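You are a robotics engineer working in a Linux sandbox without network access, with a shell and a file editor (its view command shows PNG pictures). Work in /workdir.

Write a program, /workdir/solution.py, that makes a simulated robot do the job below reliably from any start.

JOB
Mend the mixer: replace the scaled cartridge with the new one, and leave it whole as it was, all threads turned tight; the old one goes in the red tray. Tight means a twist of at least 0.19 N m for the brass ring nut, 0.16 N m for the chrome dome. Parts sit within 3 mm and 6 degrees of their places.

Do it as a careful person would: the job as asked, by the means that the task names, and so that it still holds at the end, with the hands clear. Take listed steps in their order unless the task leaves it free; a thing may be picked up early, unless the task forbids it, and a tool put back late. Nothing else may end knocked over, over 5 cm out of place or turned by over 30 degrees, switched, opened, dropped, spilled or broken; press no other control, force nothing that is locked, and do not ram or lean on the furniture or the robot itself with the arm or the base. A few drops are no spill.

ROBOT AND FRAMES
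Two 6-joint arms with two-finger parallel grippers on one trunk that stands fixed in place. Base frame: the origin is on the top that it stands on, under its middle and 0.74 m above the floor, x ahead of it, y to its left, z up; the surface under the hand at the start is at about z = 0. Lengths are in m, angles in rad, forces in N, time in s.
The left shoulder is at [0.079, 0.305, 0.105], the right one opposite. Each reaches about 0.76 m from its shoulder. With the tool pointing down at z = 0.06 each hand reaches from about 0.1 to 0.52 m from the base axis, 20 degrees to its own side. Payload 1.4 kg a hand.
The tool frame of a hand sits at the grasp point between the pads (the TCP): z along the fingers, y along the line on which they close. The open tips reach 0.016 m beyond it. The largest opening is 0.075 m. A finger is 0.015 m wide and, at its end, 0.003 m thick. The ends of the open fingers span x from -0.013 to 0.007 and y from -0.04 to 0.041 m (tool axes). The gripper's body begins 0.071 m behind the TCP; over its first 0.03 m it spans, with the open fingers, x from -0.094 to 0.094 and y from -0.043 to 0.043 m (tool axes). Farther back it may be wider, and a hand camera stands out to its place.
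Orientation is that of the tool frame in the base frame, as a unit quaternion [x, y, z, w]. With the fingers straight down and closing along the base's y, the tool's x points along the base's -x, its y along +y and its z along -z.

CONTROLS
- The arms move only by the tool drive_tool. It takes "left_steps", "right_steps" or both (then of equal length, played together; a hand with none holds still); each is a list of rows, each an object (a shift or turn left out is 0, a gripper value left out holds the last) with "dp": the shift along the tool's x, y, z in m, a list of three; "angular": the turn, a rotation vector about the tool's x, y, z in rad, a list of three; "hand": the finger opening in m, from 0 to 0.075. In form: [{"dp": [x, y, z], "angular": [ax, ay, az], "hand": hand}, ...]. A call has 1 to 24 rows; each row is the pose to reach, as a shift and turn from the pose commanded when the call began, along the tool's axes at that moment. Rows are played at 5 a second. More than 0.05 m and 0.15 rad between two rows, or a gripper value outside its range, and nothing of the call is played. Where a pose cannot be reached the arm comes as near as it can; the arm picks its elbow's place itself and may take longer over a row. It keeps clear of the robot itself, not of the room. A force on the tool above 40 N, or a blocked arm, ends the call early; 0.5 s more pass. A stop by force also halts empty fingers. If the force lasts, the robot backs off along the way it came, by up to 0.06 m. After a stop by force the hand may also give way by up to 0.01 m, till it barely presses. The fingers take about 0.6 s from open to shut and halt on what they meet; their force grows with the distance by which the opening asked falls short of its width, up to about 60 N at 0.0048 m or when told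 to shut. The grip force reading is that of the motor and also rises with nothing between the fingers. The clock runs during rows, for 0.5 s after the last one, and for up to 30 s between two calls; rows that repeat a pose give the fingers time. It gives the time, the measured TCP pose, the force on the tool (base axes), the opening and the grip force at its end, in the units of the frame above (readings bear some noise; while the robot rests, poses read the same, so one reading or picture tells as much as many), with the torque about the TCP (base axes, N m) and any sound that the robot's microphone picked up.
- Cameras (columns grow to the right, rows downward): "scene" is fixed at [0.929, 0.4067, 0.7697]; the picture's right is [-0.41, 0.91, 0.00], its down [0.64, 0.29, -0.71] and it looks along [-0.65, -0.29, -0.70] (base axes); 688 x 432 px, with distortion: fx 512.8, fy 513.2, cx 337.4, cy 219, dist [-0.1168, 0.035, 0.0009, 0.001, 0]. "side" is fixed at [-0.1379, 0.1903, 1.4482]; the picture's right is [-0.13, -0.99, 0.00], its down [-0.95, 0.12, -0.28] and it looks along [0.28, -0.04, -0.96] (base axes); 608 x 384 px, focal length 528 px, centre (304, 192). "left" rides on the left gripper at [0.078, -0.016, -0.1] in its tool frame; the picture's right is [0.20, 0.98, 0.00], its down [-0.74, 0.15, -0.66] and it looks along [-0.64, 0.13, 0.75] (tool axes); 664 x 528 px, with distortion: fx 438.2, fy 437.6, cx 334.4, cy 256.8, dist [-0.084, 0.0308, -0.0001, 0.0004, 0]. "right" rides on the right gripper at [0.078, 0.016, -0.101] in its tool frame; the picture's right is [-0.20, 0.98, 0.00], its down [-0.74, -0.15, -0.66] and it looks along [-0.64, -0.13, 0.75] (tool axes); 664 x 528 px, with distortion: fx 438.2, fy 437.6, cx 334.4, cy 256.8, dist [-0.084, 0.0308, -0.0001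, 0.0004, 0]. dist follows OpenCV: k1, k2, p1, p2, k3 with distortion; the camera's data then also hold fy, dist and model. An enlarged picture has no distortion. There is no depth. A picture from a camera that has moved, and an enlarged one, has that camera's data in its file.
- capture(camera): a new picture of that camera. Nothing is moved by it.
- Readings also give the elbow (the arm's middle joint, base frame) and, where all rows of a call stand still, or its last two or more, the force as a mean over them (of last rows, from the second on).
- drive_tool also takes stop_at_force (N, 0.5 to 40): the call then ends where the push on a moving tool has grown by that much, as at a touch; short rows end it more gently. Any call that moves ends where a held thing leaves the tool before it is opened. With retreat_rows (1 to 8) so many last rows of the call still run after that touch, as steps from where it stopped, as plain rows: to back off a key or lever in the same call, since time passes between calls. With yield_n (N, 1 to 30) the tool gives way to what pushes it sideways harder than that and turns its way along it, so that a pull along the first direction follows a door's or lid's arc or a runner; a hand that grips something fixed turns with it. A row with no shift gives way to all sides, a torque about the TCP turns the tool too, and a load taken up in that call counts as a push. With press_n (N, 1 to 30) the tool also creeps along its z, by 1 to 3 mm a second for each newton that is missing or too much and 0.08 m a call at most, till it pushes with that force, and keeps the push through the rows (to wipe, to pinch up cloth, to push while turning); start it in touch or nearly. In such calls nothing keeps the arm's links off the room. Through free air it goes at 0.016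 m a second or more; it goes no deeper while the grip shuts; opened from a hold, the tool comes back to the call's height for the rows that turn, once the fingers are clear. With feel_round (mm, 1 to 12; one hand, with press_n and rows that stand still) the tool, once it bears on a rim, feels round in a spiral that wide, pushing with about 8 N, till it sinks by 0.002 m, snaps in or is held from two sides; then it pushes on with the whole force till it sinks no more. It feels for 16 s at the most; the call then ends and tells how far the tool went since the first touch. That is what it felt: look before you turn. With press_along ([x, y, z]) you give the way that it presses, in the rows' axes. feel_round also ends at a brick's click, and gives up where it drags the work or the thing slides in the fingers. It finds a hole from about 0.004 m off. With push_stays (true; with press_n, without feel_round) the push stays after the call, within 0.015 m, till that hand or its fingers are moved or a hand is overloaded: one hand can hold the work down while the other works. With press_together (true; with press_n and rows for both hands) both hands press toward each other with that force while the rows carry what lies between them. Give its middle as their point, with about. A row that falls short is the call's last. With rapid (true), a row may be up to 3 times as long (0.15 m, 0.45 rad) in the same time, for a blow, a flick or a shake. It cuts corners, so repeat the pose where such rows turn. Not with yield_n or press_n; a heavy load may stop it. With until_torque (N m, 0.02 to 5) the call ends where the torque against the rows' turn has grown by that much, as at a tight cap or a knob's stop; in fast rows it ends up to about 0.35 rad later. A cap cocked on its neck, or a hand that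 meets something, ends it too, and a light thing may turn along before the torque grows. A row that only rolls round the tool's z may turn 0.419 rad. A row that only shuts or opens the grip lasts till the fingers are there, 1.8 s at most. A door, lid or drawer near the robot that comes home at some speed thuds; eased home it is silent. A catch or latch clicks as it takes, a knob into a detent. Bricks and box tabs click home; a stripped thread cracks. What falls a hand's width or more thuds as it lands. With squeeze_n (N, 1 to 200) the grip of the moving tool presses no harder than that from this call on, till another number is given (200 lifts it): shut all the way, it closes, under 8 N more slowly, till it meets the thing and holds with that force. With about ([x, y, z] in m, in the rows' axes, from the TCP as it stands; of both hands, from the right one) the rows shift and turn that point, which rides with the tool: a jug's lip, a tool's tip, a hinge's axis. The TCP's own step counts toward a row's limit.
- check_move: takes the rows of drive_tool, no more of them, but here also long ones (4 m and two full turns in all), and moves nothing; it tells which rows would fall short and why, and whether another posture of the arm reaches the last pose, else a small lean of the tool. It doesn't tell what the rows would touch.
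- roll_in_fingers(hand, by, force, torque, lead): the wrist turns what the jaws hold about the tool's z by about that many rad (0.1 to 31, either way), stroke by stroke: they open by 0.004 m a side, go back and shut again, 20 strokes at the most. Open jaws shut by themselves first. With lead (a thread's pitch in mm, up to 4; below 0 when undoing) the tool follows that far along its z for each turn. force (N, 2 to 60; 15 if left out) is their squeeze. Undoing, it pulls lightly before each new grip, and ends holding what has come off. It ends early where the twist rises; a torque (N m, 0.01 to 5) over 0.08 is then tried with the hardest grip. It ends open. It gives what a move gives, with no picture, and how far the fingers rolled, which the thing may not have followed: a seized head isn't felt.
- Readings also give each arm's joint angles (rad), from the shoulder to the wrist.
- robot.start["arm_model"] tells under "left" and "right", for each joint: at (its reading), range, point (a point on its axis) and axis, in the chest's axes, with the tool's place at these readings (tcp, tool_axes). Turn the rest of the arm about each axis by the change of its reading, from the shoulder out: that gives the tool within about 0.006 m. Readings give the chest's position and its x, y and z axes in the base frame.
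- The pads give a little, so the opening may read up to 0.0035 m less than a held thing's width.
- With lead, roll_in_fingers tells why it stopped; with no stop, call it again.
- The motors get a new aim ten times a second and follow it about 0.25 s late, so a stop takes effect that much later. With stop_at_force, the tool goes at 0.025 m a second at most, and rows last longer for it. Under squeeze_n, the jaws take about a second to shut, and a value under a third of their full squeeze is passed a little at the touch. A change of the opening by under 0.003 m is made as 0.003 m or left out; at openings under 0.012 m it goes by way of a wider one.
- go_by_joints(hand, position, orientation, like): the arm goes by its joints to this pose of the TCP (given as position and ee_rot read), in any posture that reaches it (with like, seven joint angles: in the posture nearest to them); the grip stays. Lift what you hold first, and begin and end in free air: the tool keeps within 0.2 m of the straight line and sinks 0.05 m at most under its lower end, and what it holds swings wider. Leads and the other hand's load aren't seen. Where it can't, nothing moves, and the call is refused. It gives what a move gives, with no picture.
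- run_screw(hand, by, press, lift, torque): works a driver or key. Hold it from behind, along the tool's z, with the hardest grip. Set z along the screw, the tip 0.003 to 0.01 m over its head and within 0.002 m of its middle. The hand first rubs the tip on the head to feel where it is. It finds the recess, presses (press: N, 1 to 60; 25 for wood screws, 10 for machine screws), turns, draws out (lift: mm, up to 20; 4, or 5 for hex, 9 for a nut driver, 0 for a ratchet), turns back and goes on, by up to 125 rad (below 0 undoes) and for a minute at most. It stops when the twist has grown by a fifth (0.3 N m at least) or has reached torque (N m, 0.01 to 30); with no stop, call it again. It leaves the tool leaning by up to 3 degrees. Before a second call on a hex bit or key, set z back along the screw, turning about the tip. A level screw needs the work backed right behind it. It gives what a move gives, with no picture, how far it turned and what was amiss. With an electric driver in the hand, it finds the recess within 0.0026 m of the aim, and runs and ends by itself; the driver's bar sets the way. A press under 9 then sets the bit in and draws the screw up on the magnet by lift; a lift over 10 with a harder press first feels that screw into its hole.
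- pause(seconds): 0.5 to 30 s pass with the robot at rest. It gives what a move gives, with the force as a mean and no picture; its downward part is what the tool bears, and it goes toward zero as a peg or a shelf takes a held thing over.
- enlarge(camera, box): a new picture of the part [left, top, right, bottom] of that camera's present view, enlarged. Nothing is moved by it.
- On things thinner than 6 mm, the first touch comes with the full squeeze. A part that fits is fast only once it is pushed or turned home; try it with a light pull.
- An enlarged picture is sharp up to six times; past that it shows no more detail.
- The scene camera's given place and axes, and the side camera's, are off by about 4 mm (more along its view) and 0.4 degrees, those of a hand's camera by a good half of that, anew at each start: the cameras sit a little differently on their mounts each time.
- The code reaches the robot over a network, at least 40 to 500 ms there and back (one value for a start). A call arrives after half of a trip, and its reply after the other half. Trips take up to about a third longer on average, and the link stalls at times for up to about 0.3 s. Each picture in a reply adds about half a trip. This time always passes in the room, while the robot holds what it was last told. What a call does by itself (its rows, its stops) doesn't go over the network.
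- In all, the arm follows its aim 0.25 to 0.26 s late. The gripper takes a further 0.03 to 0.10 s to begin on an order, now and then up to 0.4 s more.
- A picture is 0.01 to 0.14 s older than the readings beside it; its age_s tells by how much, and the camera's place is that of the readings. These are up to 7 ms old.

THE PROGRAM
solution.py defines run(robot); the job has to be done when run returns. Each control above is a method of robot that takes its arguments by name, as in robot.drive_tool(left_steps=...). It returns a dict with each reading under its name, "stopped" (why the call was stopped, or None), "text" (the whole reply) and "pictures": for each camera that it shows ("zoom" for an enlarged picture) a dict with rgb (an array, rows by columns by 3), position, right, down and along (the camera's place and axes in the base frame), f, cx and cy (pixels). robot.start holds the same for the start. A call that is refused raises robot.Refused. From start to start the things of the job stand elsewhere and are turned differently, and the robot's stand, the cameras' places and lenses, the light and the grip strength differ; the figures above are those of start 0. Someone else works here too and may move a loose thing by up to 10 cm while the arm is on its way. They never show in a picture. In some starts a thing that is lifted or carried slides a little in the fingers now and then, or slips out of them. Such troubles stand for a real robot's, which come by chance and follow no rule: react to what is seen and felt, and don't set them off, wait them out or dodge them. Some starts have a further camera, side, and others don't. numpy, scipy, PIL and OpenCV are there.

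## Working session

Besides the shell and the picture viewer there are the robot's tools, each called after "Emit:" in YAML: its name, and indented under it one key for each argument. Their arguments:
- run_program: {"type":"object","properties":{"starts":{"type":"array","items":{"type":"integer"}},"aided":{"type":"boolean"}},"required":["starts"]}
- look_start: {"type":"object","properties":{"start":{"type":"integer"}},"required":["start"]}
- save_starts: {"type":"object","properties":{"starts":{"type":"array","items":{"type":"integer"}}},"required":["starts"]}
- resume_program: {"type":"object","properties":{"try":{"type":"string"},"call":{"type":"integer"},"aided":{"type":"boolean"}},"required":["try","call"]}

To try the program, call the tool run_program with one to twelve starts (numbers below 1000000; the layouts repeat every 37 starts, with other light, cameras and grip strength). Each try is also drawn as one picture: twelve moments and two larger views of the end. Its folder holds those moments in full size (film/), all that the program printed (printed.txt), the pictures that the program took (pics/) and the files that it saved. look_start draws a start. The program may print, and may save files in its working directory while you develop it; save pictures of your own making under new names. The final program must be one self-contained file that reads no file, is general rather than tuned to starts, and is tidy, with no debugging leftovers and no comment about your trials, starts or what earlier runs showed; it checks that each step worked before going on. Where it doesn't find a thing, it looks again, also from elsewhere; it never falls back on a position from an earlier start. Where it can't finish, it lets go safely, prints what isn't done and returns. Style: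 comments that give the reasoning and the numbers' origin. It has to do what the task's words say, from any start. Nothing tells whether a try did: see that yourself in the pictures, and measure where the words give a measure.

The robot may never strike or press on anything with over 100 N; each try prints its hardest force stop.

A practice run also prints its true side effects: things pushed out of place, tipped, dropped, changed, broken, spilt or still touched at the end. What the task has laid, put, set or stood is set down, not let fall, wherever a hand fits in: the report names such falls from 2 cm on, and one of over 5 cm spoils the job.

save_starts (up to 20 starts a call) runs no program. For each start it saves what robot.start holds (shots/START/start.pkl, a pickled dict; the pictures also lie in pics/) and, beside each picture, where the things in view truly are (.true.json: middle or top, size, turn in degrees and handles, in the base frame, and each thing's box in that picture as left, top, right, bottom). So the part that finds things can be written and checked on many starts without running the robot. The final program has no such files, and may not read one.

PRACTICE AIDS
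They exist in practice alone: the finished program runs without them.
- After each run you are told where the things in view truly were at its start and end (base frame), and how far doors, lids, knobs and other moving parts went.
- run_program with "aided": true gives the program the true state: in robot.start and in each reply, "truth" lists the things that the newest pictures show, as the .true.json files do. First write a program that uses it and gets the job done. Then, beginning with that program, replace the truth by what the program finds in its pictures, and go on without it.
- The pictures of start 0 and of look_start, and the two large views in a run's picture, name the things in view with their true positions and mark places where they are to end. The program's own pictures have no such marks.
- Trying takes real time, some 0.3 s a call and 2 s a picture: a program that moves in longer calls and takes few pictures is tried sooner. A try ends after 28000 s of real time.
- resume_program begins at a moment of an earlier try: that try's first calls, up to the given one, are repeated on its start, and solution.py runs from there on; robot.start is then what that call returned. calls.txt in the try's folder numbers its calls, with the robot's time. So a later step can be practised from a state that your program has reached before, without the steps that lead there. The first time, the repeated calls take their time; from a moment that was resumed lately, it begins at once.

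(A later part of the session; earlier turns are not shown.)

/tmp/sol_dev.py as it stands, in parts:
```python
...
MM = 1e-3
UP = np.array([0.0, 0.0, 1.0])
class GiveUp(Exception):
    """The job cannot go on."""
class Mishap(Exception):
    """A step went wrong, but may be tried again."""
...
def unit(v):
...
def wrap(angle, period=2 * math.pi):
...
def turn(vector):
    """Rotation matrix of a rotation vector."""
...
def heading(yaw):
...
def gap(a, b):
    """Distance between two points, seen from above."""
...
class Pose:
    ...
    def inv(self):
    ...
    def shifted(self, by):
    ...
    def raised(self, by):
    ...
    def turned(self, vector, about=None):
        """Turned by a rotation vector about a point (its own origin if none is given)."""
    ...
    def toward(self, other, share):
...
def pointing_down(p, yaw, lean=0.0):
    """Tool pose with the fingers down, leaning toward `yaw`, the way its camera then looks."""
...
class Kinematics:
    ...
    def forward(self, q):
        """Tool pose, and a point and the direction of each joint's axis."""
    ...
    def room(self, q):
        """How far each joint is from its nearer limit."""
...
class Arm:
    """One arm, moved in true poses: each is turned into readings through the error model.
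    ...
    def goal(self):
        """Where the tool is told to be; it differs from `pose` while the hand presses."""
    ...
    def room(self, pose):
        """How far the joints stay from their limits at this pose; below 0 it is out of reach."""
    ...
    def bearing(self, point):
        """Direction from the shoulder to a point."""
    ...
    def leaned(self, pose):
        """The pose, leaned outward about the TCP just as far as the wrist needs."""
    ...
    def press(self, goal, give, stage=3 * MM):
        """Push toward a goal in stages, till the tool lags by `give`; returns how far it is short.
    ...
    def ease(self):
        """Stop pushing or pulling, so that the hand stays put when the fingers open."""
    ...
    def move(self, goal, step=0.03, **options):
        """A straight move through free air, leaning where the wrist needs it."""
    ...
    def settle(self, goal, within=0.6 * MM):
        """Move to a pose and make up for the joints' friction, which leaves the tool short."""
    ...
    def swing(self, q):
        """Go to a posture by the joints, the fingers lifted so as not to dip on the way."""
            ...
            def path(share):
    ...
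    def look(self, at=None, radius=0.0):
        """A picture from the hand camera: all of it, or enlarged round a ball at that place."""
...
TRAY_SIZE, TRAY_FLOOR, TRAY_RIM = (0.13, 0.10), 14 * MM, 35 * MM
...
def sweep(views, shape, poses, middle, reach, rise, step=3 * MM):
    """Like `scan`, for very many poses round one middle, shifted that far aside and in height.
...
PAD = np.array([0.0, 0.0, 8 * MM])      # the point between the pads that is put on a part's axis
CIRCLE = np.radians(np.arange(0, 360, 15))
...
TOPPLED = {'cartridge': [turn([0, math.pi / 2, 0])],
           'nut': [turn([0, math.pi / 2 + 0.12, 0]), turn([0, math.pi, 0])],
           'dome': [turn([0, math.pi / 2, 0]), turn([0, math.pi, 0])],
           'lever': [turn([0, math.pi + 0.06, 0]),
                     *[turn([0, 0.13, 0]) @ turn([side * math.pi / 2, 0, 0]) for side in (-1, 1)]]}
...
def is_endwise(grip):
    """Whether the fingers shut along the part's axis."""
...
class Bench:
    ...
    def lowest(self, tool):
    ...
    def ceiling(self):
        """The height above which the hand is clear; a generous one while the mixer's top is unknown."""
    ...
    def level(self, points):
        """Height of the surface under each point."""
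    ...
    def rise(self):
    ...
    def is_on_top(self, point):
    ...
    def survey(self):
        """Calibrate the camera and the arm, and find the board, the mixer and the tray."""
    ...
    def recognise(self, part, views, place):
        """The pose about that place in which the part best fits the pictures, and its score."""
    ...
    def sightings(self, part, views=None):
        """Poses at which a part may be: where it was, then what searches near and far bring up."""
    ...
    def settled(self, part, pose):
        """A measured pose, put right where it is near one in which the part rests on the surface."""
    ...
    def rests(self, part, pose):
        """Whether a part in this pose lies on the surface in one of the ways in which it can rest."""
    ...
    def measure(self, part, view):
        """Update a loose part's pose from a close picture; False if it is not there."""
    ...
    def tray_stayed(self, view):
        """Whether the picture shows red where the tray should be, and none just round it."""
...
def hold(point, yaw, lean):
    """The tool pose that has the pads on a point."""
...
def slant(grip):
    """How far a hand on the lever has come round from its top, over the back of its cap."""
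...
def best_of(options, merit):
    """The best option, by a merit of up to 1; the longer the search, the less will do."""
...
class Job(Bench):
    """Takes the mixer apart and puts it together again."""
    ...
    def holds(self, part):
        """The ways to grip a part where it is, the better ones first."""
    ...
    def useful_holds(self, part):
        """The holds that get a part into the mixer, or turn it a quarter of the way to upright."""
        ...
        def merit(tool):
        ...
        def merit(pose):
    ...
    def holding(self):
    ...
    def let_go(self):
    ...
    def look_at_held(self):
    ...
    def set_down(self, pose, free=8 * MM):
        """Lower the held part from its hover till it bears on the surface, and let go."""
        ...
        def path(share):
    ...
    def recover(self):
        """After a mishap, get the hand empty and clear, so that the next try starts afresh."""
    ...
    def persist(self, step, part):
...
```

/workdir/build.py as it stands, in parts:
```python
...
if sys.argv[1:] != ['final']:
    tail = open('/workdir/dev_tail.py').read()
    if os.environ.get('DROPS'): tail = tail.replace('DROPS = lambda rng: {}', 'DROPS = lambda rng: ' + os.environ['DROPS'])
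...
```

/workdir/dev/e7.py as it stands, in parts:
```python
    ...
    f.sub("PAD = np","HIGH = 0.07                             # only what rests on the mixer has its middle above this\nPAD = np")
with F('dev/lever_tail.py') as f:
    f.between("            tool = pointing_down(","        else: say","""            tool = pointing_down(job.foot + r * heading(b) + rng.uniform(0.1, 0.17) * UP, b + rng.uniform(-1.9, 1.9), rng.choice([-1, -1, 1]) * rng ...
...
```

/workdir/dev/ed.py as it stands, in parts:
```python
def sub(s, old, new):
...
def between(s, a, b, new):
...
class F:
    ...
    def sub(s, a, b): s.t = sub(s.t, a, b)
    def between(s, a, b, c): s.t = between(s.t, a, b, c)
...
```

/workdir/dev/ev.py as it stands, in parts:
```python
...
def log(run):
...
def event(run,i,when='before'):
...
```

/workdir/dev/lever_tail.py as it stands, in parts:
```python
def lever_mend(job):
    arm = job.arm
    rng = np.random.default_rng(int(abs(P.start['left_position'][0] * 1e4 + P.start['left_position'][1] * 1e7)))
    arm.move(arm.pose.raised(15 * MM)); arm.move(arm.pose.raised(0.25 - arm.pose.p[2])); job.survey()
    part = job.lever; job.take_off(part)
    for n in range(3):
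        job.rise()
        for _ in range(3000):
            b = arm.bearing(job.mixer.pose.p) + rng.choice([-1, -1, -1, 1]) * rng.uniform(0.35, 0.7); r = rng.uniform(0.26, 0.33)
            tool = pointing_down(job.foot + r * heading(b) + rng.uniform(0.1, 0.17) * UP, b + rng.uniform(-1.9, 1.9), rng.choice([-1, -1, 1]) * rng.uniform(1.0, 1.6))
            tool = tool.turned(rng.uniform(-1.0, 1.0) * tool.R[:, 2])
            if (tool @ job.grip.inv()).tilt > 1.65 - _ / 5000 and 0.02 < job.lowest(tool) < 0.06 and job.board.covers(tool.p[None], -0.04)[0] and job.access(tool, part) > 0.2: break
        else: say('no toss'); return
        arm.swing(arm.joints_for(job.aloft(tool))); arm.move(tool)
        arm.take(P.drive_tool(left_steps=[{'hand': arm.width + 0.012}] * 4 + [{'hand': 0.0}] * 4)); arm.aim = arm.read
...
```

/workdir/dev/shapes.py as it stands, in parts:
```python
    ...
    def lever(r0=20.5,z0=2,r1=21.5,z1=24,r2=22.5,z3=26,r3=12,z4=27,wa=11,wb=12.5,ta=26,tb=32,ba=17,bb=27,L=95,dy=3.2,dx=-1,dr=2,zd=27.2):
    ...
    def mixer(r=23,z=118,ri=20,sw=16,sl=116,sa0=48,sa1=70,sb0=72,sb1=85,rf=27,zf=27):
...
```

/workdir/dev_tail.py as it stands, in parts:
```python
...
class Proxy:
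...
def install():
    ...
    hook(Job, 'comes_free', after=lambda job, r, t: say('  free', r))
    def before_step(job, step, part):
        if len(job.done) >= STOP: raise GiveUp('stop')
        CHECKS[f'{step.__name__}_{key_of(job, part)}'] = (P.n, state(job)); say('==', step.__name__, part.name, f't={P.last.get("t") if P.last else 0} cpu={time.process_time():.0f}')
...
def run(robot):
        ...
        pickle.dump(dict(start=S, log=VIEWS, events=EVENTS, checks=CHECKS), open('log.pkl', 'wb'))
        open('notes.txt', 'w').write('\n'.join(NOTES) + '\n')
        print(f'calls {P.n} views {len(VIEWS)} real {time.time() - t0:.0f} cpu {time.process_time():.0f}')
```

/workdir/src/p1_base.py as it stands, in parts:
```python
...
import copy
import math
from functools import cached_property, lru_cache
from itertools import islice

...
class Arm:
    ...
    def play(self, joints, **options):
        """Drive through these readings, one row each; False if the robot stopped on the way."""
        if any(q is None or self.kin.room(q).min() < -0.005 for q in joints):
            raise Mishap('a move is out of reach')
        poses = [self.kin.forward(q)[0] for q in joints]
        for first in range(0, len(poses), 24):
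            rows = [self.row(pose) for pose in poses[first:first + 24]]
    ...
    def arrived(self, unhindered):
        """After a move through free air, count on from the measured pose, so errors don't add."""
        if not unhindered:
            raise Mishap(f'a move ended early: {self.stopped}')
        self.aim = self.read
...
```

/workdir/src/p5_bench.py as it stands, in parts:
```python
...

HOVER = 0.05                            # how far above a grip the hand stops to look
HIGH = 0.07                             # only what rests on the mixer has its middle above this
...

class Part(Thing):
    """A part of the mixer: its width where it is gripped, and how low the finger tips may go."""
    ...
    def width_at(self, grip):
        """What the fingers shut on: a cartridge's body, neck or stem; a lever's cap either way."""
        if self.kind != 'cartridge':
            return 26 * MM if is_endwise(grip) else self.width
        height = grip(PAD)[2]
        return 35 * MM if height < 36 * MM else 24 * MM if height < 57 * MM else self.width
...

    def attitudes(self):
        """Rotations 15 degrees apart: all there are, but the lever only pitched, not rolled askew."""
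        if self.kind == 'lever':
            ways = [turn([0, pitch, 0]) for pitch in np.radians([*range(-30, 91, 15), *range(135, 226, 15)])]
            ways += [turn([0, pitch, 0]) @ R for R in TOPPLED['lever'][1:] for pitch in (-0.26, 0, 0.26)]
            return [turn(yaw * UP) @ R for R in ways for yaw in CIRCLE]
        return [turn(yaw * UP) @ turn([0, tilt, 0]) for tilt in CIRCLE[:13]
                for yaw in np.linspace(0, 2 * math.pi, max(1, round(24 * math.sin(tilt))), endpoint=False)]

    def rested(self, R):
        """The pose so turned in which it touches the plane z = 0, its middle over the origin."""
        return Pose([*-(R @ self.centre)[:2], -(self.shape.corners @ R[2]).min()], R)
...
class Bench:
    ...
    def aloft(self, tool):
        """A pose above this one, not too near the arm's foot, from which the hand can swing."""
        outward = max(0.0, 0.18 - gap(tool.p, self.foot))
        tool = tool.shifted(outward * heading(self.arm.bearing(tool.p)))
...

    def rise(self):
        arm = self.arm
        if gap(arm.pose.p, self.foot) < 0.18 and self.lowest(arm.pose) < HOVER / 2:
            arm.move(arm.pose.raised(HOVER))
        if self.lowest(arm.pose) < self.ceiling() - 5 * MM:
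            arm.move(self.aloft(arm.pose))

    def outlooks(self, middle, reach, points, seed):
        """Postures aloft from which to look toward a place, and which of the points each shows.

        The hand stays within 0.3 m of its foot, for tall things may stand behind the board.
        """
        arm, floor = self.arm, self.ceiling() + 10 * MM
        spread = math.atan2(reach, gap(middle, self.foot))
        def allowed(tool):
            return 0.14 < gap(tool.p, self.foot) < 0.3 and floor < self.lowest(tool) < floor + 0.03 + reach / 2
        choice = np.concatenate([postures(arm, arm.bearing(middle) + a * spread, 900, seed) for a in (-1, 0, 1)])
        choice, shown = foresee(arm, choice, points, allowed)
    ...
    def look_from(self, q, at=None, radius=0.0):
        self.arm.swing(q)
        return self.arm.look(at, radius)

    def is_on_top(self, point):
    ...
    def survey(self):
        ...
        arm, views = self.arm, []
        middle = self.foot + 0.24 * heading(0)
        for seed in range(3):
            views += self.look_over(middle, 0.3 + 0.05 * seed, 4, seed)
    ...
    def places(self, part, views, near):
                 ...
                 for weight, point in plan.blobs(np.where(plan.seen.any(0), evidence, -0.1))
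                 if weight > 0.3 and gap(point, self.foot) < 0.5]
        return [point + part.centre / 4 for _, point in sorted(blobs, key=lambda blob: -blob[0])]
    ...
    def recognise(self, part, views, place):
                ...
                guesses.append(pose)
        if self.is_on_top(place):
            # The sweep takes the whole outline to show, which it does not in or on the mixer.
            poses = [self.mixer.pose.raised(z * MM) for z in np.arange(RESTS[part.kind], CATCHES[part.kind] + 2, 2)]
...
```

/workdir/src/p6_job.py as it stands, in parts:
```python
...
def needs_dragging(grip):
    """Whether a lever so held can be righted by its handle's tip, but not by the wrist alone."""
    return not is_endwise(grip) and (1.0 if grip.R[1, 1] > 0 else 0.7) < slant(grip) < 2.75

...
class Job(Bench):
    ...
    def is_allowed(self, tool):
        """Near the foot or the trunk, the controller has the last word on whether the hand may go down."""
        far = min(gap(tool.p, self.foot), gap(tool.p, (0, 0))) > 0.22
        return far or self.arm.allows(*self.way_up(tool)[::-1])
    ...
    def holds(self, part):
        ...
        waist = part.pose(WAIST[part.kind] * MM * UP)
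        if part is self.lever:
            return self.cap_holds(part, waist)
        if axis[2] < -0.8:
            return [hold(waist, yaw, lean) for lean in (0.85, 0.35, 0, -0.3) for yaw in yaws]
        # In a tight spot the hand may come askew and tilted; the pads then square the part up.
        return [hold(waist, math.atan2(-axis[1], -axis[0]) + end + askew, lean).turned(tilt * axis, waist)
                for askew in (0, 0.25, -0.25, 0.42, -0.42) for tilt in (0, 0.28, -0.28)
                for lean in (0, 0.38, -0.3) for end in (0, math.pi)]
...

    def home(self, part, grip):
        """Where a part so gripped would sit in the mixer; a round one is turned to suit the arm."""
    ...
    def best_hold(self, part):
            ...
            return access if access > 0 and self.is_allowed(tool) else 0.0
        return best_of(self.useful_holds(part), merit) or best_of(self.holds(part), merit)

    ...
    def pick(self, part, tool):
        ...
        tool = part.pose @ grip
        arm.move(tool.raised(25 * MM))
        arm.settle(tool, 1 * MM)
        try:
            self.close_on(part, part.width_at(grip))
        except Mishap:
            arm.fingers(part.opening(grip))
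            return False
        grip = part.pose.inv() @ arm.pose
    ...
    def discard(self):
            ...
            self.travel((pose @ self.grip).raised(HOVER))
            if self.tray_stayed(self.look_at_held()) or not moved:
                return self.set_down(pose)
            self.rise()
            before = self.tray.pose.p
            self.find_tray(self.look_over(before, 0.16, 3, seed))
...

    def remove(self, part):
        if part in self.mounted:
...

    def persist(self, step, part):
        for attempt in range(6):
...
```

```bash
cd /workdir/dev && cat > d45.py <<'E'
from ev import *
import os,time,sys
CASES=[]
for r in sorted(os.path.basename(p) for p in glob.glob('/workdir/runs/039_*')):
    E=log(r)['events']
    for i,e in enumerate(E):
        if e['name']=='recognise' and e['part']=='lever' and E[i-1]['name']=='places': CASES.append((r,i))
out=[]
for r,i in CASES[int(sys.argv[1])::2]:
    job,V,e=event(r,i); t0=time.time(); job.lost=job.lever
    s,p=job.recognise(job.lever,V,e['args'][0]); p=job.settled(job.lever,p)
    T=e['truth'].get('lever'); M=[l['truth'] for l in log(r)['log'] if l['truth']]
    my=[t['yaw'] for L in M for t in L if 'basin mixer' in t['name']][0]
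    out.append(f"{r[-3:]}e{i} {wrap(T['yaw']-my,360):.0f},{T['tilt']}/{np.degrees(wrap(p.yaw-job.mixer.pose.yaw)):.0f},{np.degrees(p.tilt):.0f} {s:.2f}({e['result'][0]:.2f}) {time.time()-t0:.0f}s" if T else 'no truth')
print('\n'.join(out))
E
python - <<'E'
from ed import *
with F('p5') as f:
    f.between('''        """Rotations 15 degrees apart: all''', '''        return [turn(yaw * UP) @ turn([0, tilt, 0])''', '''        """Rotations 15 degrees apart: all there are, but the lever only pitched, not rolled askew.

        Its long handle needs finer steps, which are taken for the ways in which it rests.
        """
        if self.kind == 'lever':
            ways = [turn([0, pitch, 0]) for pitch in np.radians([-30, -15, *range(15, 91, 15), 135, 150, 165, 195, 210, 225])]
            ways += [turn([0, pitch, 0]) @ R for R in TOPPLED['lever'][1:] for pitch in (-0.26, 0.26)]
            return ([turn(yaw * UP) @ R for R in ways for yaw in CIRCLE]
                    + [turn(yaw * UP) @ R for R in (np.eye(3), *TOPPLED['lever']) for yaw in np.radians(range(0, 360, 5))])
''')
    f.sub('''        if self.is_on_top(place):
            # The sweep''', '''        if part is self.lever:
            guesses = [sweep(views, part.shape, [
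                pose.turned(yaw * UP + pitch * unit(np.cross(UP, pose.R[:, 0])), pose(part.heart))
                for yaw in (0, -0.09, 0.09) for pitch in (0, -0.09, 0.09)], pose(part.heart), 8 * MM, 4 * MM, 2 * MM)[0][1]
                for pose in guesses]
        if self.is_on_top(place):
            # The sweep''')
E
(python d45.py 0 > /tmp/a0 &  python d45.py 1 > /tmp/a1; wait); paste /tmp/a0 /tmp/a1 | column -t -s$'\t'
```

```text
bash: column: command not found
```

```bash
paste /tmp/a0 /tmp/a1
```

```text
140e4 -143,0/-56,0 0.63(0.51) 15s	140e7 -87,24/3,11 0.49(0.58) 15s
141e4 -121,3/-15,0 0.60(0.68) 16s	141e7 -130,0/-23,0 0.62(0.69) 17s
142e6 -129,0/-36,0 0.62(0.51) 15s	142e9 -41,176/51,177 0.67(0.65) 14s
142e20 -30,0/63,0 0.67(0.72) 14s	142e23 -157,0/-65,0 0.64(0.37) 14s
142e27 -156,0/-64,0 0.65(0.65) 16s	145e4 -145,0/-57,0 0.63(0.63) 16s
145e7 -122,0/-33,0 0.64(0.63) 17s	145e10 -82,177/8,177 0.64(0.49) 18s
145e12 -82,177/8,177 0.64(0.47) 17s	145e14 -82,177/8,177 0.65(0.56) 18s
145e19 90,0/178,0 0.66(0.66) 14s	145e22 85,0/175,0 0.64(0.58) 14s
145e25 138,169/-132,170 0.63(0.63) 15s	145e36 88,0/177,0 0.68(0.68) 18s
146e4 -35,6/50,0 0.74(0.40) 17s	146e8 -35,6/50,0 0.73(0.41) 18s
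146e11 -35,6/50,0 0.71(0.48) 15s	146e15 -35,6/50,0 0.67(0.37) 17s
146e18 -35,6/50,0 0.71(0.38) 18s	146e22 -35,6/50,0 0.71(0.39) 18s
146e26 -35,6/50,0 0.68(0.38) 18s	146e29 -35,6/50,0 0.71(0.58) 16s
146e31 -35,6/50,0 0.64(0.36) 17s	
```

```bash
cd /workdir/runs && grep -H "MOVED" 03[0-6]_*/notes.txt 02*/notes.txt 2>/dev/null | sed 's/notes.txt//' | cut -c1-150 | awk '{print}' | tail -60
```

```text
033_start10/:[239]   MOVED nut [  5. -68.   0.] true nut d=[-100. -311.   10.] yaw=-34 tilt=0 hand [223.4 -41.9  86.6]
033_start16/:[291]   MOVED nut [ 87. -26.   0.] true nut d=[ -66.3 -248.    10. ] yaw=-60 tilt=0 hand [222.   22.6  86.7]
033_start18/:[421]   MOVED lever [ 43. -29.  -4.] true lever d=[ -60.7 -158.6   -9. ] yaw=-43 tilt=15 hand [247.   63.2 182.7]
033_start5/:[171]   MOVED nut [ 1. -1. 41.] true nut d=[  1.  -1. 157.] yaw=16 tilt=2 hand [321.8 196.3 153.3]
033_start5/:[173]   MOVED nut [ 25. 151.  -1.] true nut d=[ 26. 150. 166.] yaw=32 tilt=2 hand [321.4 195.  210.2]
033_start5/:[174]   MOVED nut [  1.  -1. -69.] true nut d=[ 27. 149.  98.] yaw=31 tilt=2 hand [346.5 344.2 209. ]
033_start5/:[176]   MOVED nut [ -1.  -1. -41.] true nut d=[ 26. 148.  57.] yaw=32 tilt=1 hand [348.2 345.4 140.7]
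033_start5/:[266]   MOVED old [ 1.  1. 48.] true old d=[ 27. 148.  62.] yaw=15 tilt=1 hand [348.4 343.1  40.4]
033_start5/:[267]   MOVED old [ -2.  -1. 102.] true old d=[ 25. 147. 164.] yaw=15 tilt=1 hand [348.4 343.9  89.3]
033_start5/:[268]   MOVED old [ -24. -183.   -3.] true old d=[  1. -36. 162.] yaw=-21 tilt=1 hand [346.9 343.5 191.3]
033_start5/:[273]   MOVED old [-71. 195.  -6.] true old d=[-71. 160. 162.] yaw=44 tilt=13 hand [322.7 162.9 197.4]
033_start5/:[274]   MOVED old [   1.   -2. -106.] true old d=[-70. 158.  55.] yaw=45 tilt=18 hand [250.3 350.6 194.4]
033_start5/:[276]   MOVED old [  0.   1. 106.] true old d=[-70. 159. 162.] yaw=44 tilt=14 hand [250.6 349.2  88.7]
033_start5/:[279]   MOVED old [  -1.   -1. -106.] true old d=[-71. 158.  56.] yaw=45 tilt=18 hand [250.6 350.8 194.4]
033_start5/:[281]   MOVED old [  1.   0. 104.] true old d=[-70. 158. 160.] yaw=44 tilt=14 hand [249.7 349.5  89.5]
033_start5/:[284]   MOVED old [   0.    0. -104.] true old d=[-70. 159.  57.] yaw=45 tilt=17 hand [251.  349.8 194.1]
033_start5/:[286]   MOVED old [  0.   0. 105.] true old d=[-70. 159. 161.] yaw=45 tilt=14 hand [250.1 350.7  90.2]
035_start109/:[ 79]   MOVED lever [ -8.  35. -17.] true lever d=[-108.3 -141.9    2. ] yaw=-76 tilt=90 hand [243.8  33.8  40.8]
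035_start109/:[ 80]   MOVED lever [ -4.  22. -22.] true lever d=[-112.9 -120.1   -2. ] yaw=-77 tilt=90 hand [245.1  34.7  90.2]
035_start112/:[ 87]   MOVED lever [ -4. -44.  -6.] true lever d=[ -83.2 -116.5    2. ] yaw=-1 tilt=176 hand [303.5 193.4  54.1]
035_start112/:[160]   MOVED lever [-61.  -2. -32.] true lever d=[-168.  -110.5    9. ] yaw=20 tilt=90 hand [254.9 130.1  40.1]
035_start112/:[161]   MOVED lever [-11.  -1. -11.] true lever d=[-179.  -111.5  -11. ] yaw=20 tilt=90 hand [254.2 131.3  91.5]
035_start113/:[ 79]   MOVED lever [ 20. -55. -36.] true lever d=[-141.1 -177.9    7. ] yaw=127 tilt=90 hand [238.  106.   39.3]
035_start113/:[285]   MOVED new [ 0.  1. 49.] true new d=[-188.   195.9   59. ] yaw=-160 tilt=0 hand [191.7 440.6  89.7]
035_start113/:[286]   MOVED new [ 8.  4. 82.] true new d=[-180.   199.9  137. ] yaw=-161 tilt=10 hand [192.1 440.9 139.3]
035_start113/:[287]   MOVED new [158.   1.   2.] true new d=[-22.  200.9 142. ] yaw=-130 tilt=5 hand [194.2 439.5 220. ]
035_start113/:[288]   MOVED new [ -4.  -3. -81.] true new d=[-26.  197.9  63. ] yaw=-130 tilt=0 hand [356.6 441.5 223. ]
035_start113/:[290]   MOVED new [  2.   1. -43.] true new d=[-24.  198.9  19. ] yaw=-130 tilt=1 hand [355.9 441.  143.1]
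035_start114/:[ 79]   MOVED lever [  0. -36. -16.] true lever d=[-107.6 -148.     2. ] yaw=91 tilt=90 hand [221.3  63.3  41.4]
035_start114/:[ 80]   MOVED lever [  2. -23. -23.] true lever d=[-106.3 -171.    -1. ] yaw=92 tilt=90 hand [220.9  65.1  92.5]
035_start114/:[188]   MOVED lever [-26.  17.  -5.] true lever d=[-111.3 -163.   -11. ] yaw=51 tilt=93 hand [219.8  22.5  43.7]
036_start117/:[368]   MOVED dome [  5. -89.   0.] true dome d=[-146.   135.9   10. ] yaw=-121 tilt=0 hand [239.7 473.1  81.6]
036_start117/:[610]   MOVED old [ 17. -24.   4.] true old d=[ -5.  171.9  11. ] yaw=108 tilt=23 hand [329.  422.7  45.1]
036_start117/:[611]   MOVED old [  7. -13.  -3.] true old d=[  2.  158.9  14. ] yaw=100 tilt=0 hand [326.6 415.4  49.9]
036_start120/:[277]   MOVED nut [-10. -46.   0.] true nut d=[ -15.  -192.1   10. ] yaw=166 tilt=0 hand [371.8 106.3  87.6]
036_start122/:[ 83]   MOVED lever [-66. -64. -47.] true lever d=[-257.7 -170.9   -8. ] yaw=63 tilt=176 hand [197.   55.7 121.6]
```

```bash
cd /workdir/dev && python - <<'E'
from ed import *
with F('p1') as f:
    f.sub('''        if any(q is None or self.kin.room(q).min() < -0.005 for q in joints):
            raise Mishap('a move is out of reach')
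        poses = [self.kin.forward(q)[0] for q in joints]
''', '''        if any(q is None or self.kin.room(q).min() < -0.25 for q in joints):
            raise Mishap('a move is out of reach')
        poses = [self.kin.forward(np.clip(q, *self.kin.limits.T))[0] for q in joints]
''')
    f.sub('''        if not unhindered:
            raise Mishap(f'a move ended early''', '''        if not unhindered:
            raise Mishap(f'a move ended early''')
with F('p5') as f:
    f.between('''        outward = max(0.0, 0.18''', '''    def rise(self)''', '''        arm = self.arm
        tool = tool.shifted(max(0.0, 0.18 - gap(tool.p, self.foot)) * heading(arm.bearing(tool.p)))
        # A hand that leans far over cannot rise as it is: it comes round to an easier slant.
        for share in (0, 0.25, 0.5, 1):
            pose = tool.toward(pointing_down(tool.p, arm.bearing(tool.p), 0.4), share)
            for _ in range(3):
                pose = arm.leaned(pose.raised(max(0.0, self.ceiling() - self.lowest(pose))))
            if arm.room(pose) > arm.SPARE - 0.01:
                break
        return pose

''')
    f.sub('''            return 0.14 < gap(tool.p, self.foot) < 0.3 and floor < self.lowest(tool) < floor + 0.03 + reach / 2
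''', '''            return (0.14 < gap(tool.p, self.foot) < 0.3 and gap(tool.p, TRUNK) > 0.16
                    and floor < self.lowest(tool) < floor + 0.03 + reach / 2)
''')
    f.sub('''        self.arm.swing(q)
        return self.arm.look(at, radius)
''', '''        """A picture from a posture, or from as near to it as the controller lets the arm come."""
        try:
            self.arm.swing(q)
        except Mishap:
            if self.arm.stopped != 'out of reach':
                raise
        return self.arm.look(at, radius)
''')
    f.sub('''if weight > 0.3 and gap(point, self.foot) < 0.5]''', '''if weight > 0.3 and 0.08 < gap(point, self.foot) < 0.5 and gap(point, TRUNK) > 0.08]''')
    f.sub('''HOVER = 0.05 ''', '''TRUNK = np.zeros(3)
HOVER = 0.05 ''')
    f.sub('''a lever's cap either way."""
        if self.kind != 'cartridge':
            return 26 * MM if is_endwise(grip) else self.width
''', '''a lever's cap or handle."""
        if self.kind != 'cartridge':
            return 26 * MM if is_endwise(grip) else 20.6 * MM if by_handle(grip) else self.width
''')
    f.sub('''class Part(Thing):''', '''def by_handle(grip):
    return grip(PAD)[0] > 28 * MM


class Part(Thing):''')
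with F('p6') as f:
    f.sub('''gap(tool.p, (0, 0))) > 0.22''', '''gap(tool.p, TRUNK)) > 0.22''')
    f.sub('''    return not is_endwise(grip) and (1.0 if''', '''    return not (is_endwise(grip) or by_handle(grip)) and (1.0 if''')
    f.between('''        return best_of(self.useful_holds(part), merit) or''', '''    def attitude''', '''        choices = [self.useful_holds(part), self.holds(part)]
        if part is self.lever and part not in self.mounted:
            choices.append(self.handle_holds(part))
        # A hold that is of less use is taken only if it is far easier to get at.
        best, least = None, 0.0
        for tools in choices:
            if least < 0.5 and (tool := best_of(tools, merit)) and merit(tool) > least:
                best, least = tool, 2 * merit(tool) + (part in self.mounted)
        return best

''')
    f.sub('''    def home(self, part, grip):''', '''    def handle_holds(self, lever):
        """Holds across the lever's handle, for when its cap lies in a corner."""
        point = lever.pose([38 * MM, 0, 22 * MM])
        point[2] = max(point[2], self.level(point[None])[0] + 11 * MM)
        return [hold(point, lever.pose.yaw + end, lean) for lean in (0.35, 0, -0.25) for end in (0, math.pi)
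                if abs(lever.pose.R[2, 1]) < 0.4]

    def home(self, part, grip):''')
    f.sub('''        arm.move(tool.raised(25 * MM))
        arm.settle(tool, 1 * MM)
        try:
''', '''        arm.move(tool.raised(25 * MM))
        if arm.press(arm.leaned(tool), 5 * MM, 5 * MM) > 4.5 * MM:
            arm.ease()      # a finger has come down on something
            return False
        arm.settle(tool, 1 * MM)
        try:
''')
    f.sub('''            if self.tray_stayed(self.look_at_held()) or not moved:
                return self.set_down(pose)
''', '''            if self.tray_stayed(self.look_at_held()) or not moved:
                self.set_down(pose)
                return self.check_tray(part)
''')
    f.sub('''    def remove(self, part):''', '''    def check_tray(self, part):
        """See that a part that was put in the tray has stayed in it, upright or not."""
        if not self.measure(part, self.arm.look()):
            self.lost = part
            part.pose, self.lost = next(self.sightings(part), part.pose), None
        if np.any(np.abs(self.tray.pose.inv()(part.middle)[:2]) > np.array(TRAY_SIZE) / 2 - 15 * MM):
            raise Mishap(f'the {part.name} is not in the tray')

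    def remove(self, part):''')
    f.between('''    def persist(self, step, part):''', None, '''    def persist(self, step, *parts):
        for attempt in range(6):
            try:
                if attempt:
                    self.recover()
                return step(*parts)
            except Mishap as mishap:
                print(f'Trying again: {mishap}.')
        raise GiveUp('one step gave trouble time and again')

    def stand_down(self):
        """Leave things safe: what is held is set down, if need be just where the hand is."""
        arm = self.arm
        with suppress(GiveUp, Mishap):
            return self.recover()
        with suppress(GiveUp, Mishap):
            if self.holding():
                arm.press(arm.goal.raised(-self.lowest(arm.pose)), 3 * MM, 5 * MM)
                self.let_go()
            self.rise()

    def mend(self):
        steps = [(self.remove, part) for part in (self.lever, self.dome, self.nut, self.old)]
        steps += [(self.fit, part) for part in (self.new, self.nut, self.dome, self.lever)]
        try:
            if self.board is None:
                self.persist(self.survey)
            for step, part in steps[len(self.done):]:
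                self.persist(step, part)
                self.done.append(part.name)
        except GiveUp as reason:
            self.stand_down()
            left = ', '.join(f'{step.__name__} the {part.name}' for step, part in steps[len(self.done):])
            print(f'Stopped, because {reason}. Not done: {left}.')
        else:
            self.rise()
            print('The mixer is mended.')


def run(robot):
    Job(Arm(robot, 'left')).mend()
''')
with F('p1') as f:
    f.sub('''import math
''', '''import math
from contextlib import suppress
''')
with F('p5') as f:
    f.sub('''        middle = self.foot + 0.24 * heading(0)
''', '''        arm.move(arm.pose.raised(15 * MM))
        arm.move(arm.pose.raised(0.25 - arm.pose.p[2]))
        middle = self.foot + 0.24 * heading(0)
''')
with F('dev_tail.py') as f:
    f.sub('''    def before_step(job, step, part):
''', '''    def before_step(job, step, part=None):
        if part is None: return
''')
with F('dev/lever_tail.py') as f:
    f.sub('''    arm.move(arm.pose.raised(15 * MM)); arm.move(arm.pose.raised(0.25 - arm.pose.p[2])); job.survey()''', '''    job.survey()''')
E
cd .. && python build.py && grep -n "out of reach" runs/039_*/notes.txt | head -5
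```

```text
runs/039_start140/notes.txt:55:    raise Mishap('a move is out of reach')
runs/039_start140/notes.txt:56:<run_path>.Mishap: a move is out of reach
runs/039_start141/notes.txt:65:    raise Mishap('a move is out of reach')
runs/039_start141/notes.txt:66:<run_path>.Mishap: a move is out of reach
runs/039_start143/notes.txt:37:    raise Mishap('a move is out of reach')
```

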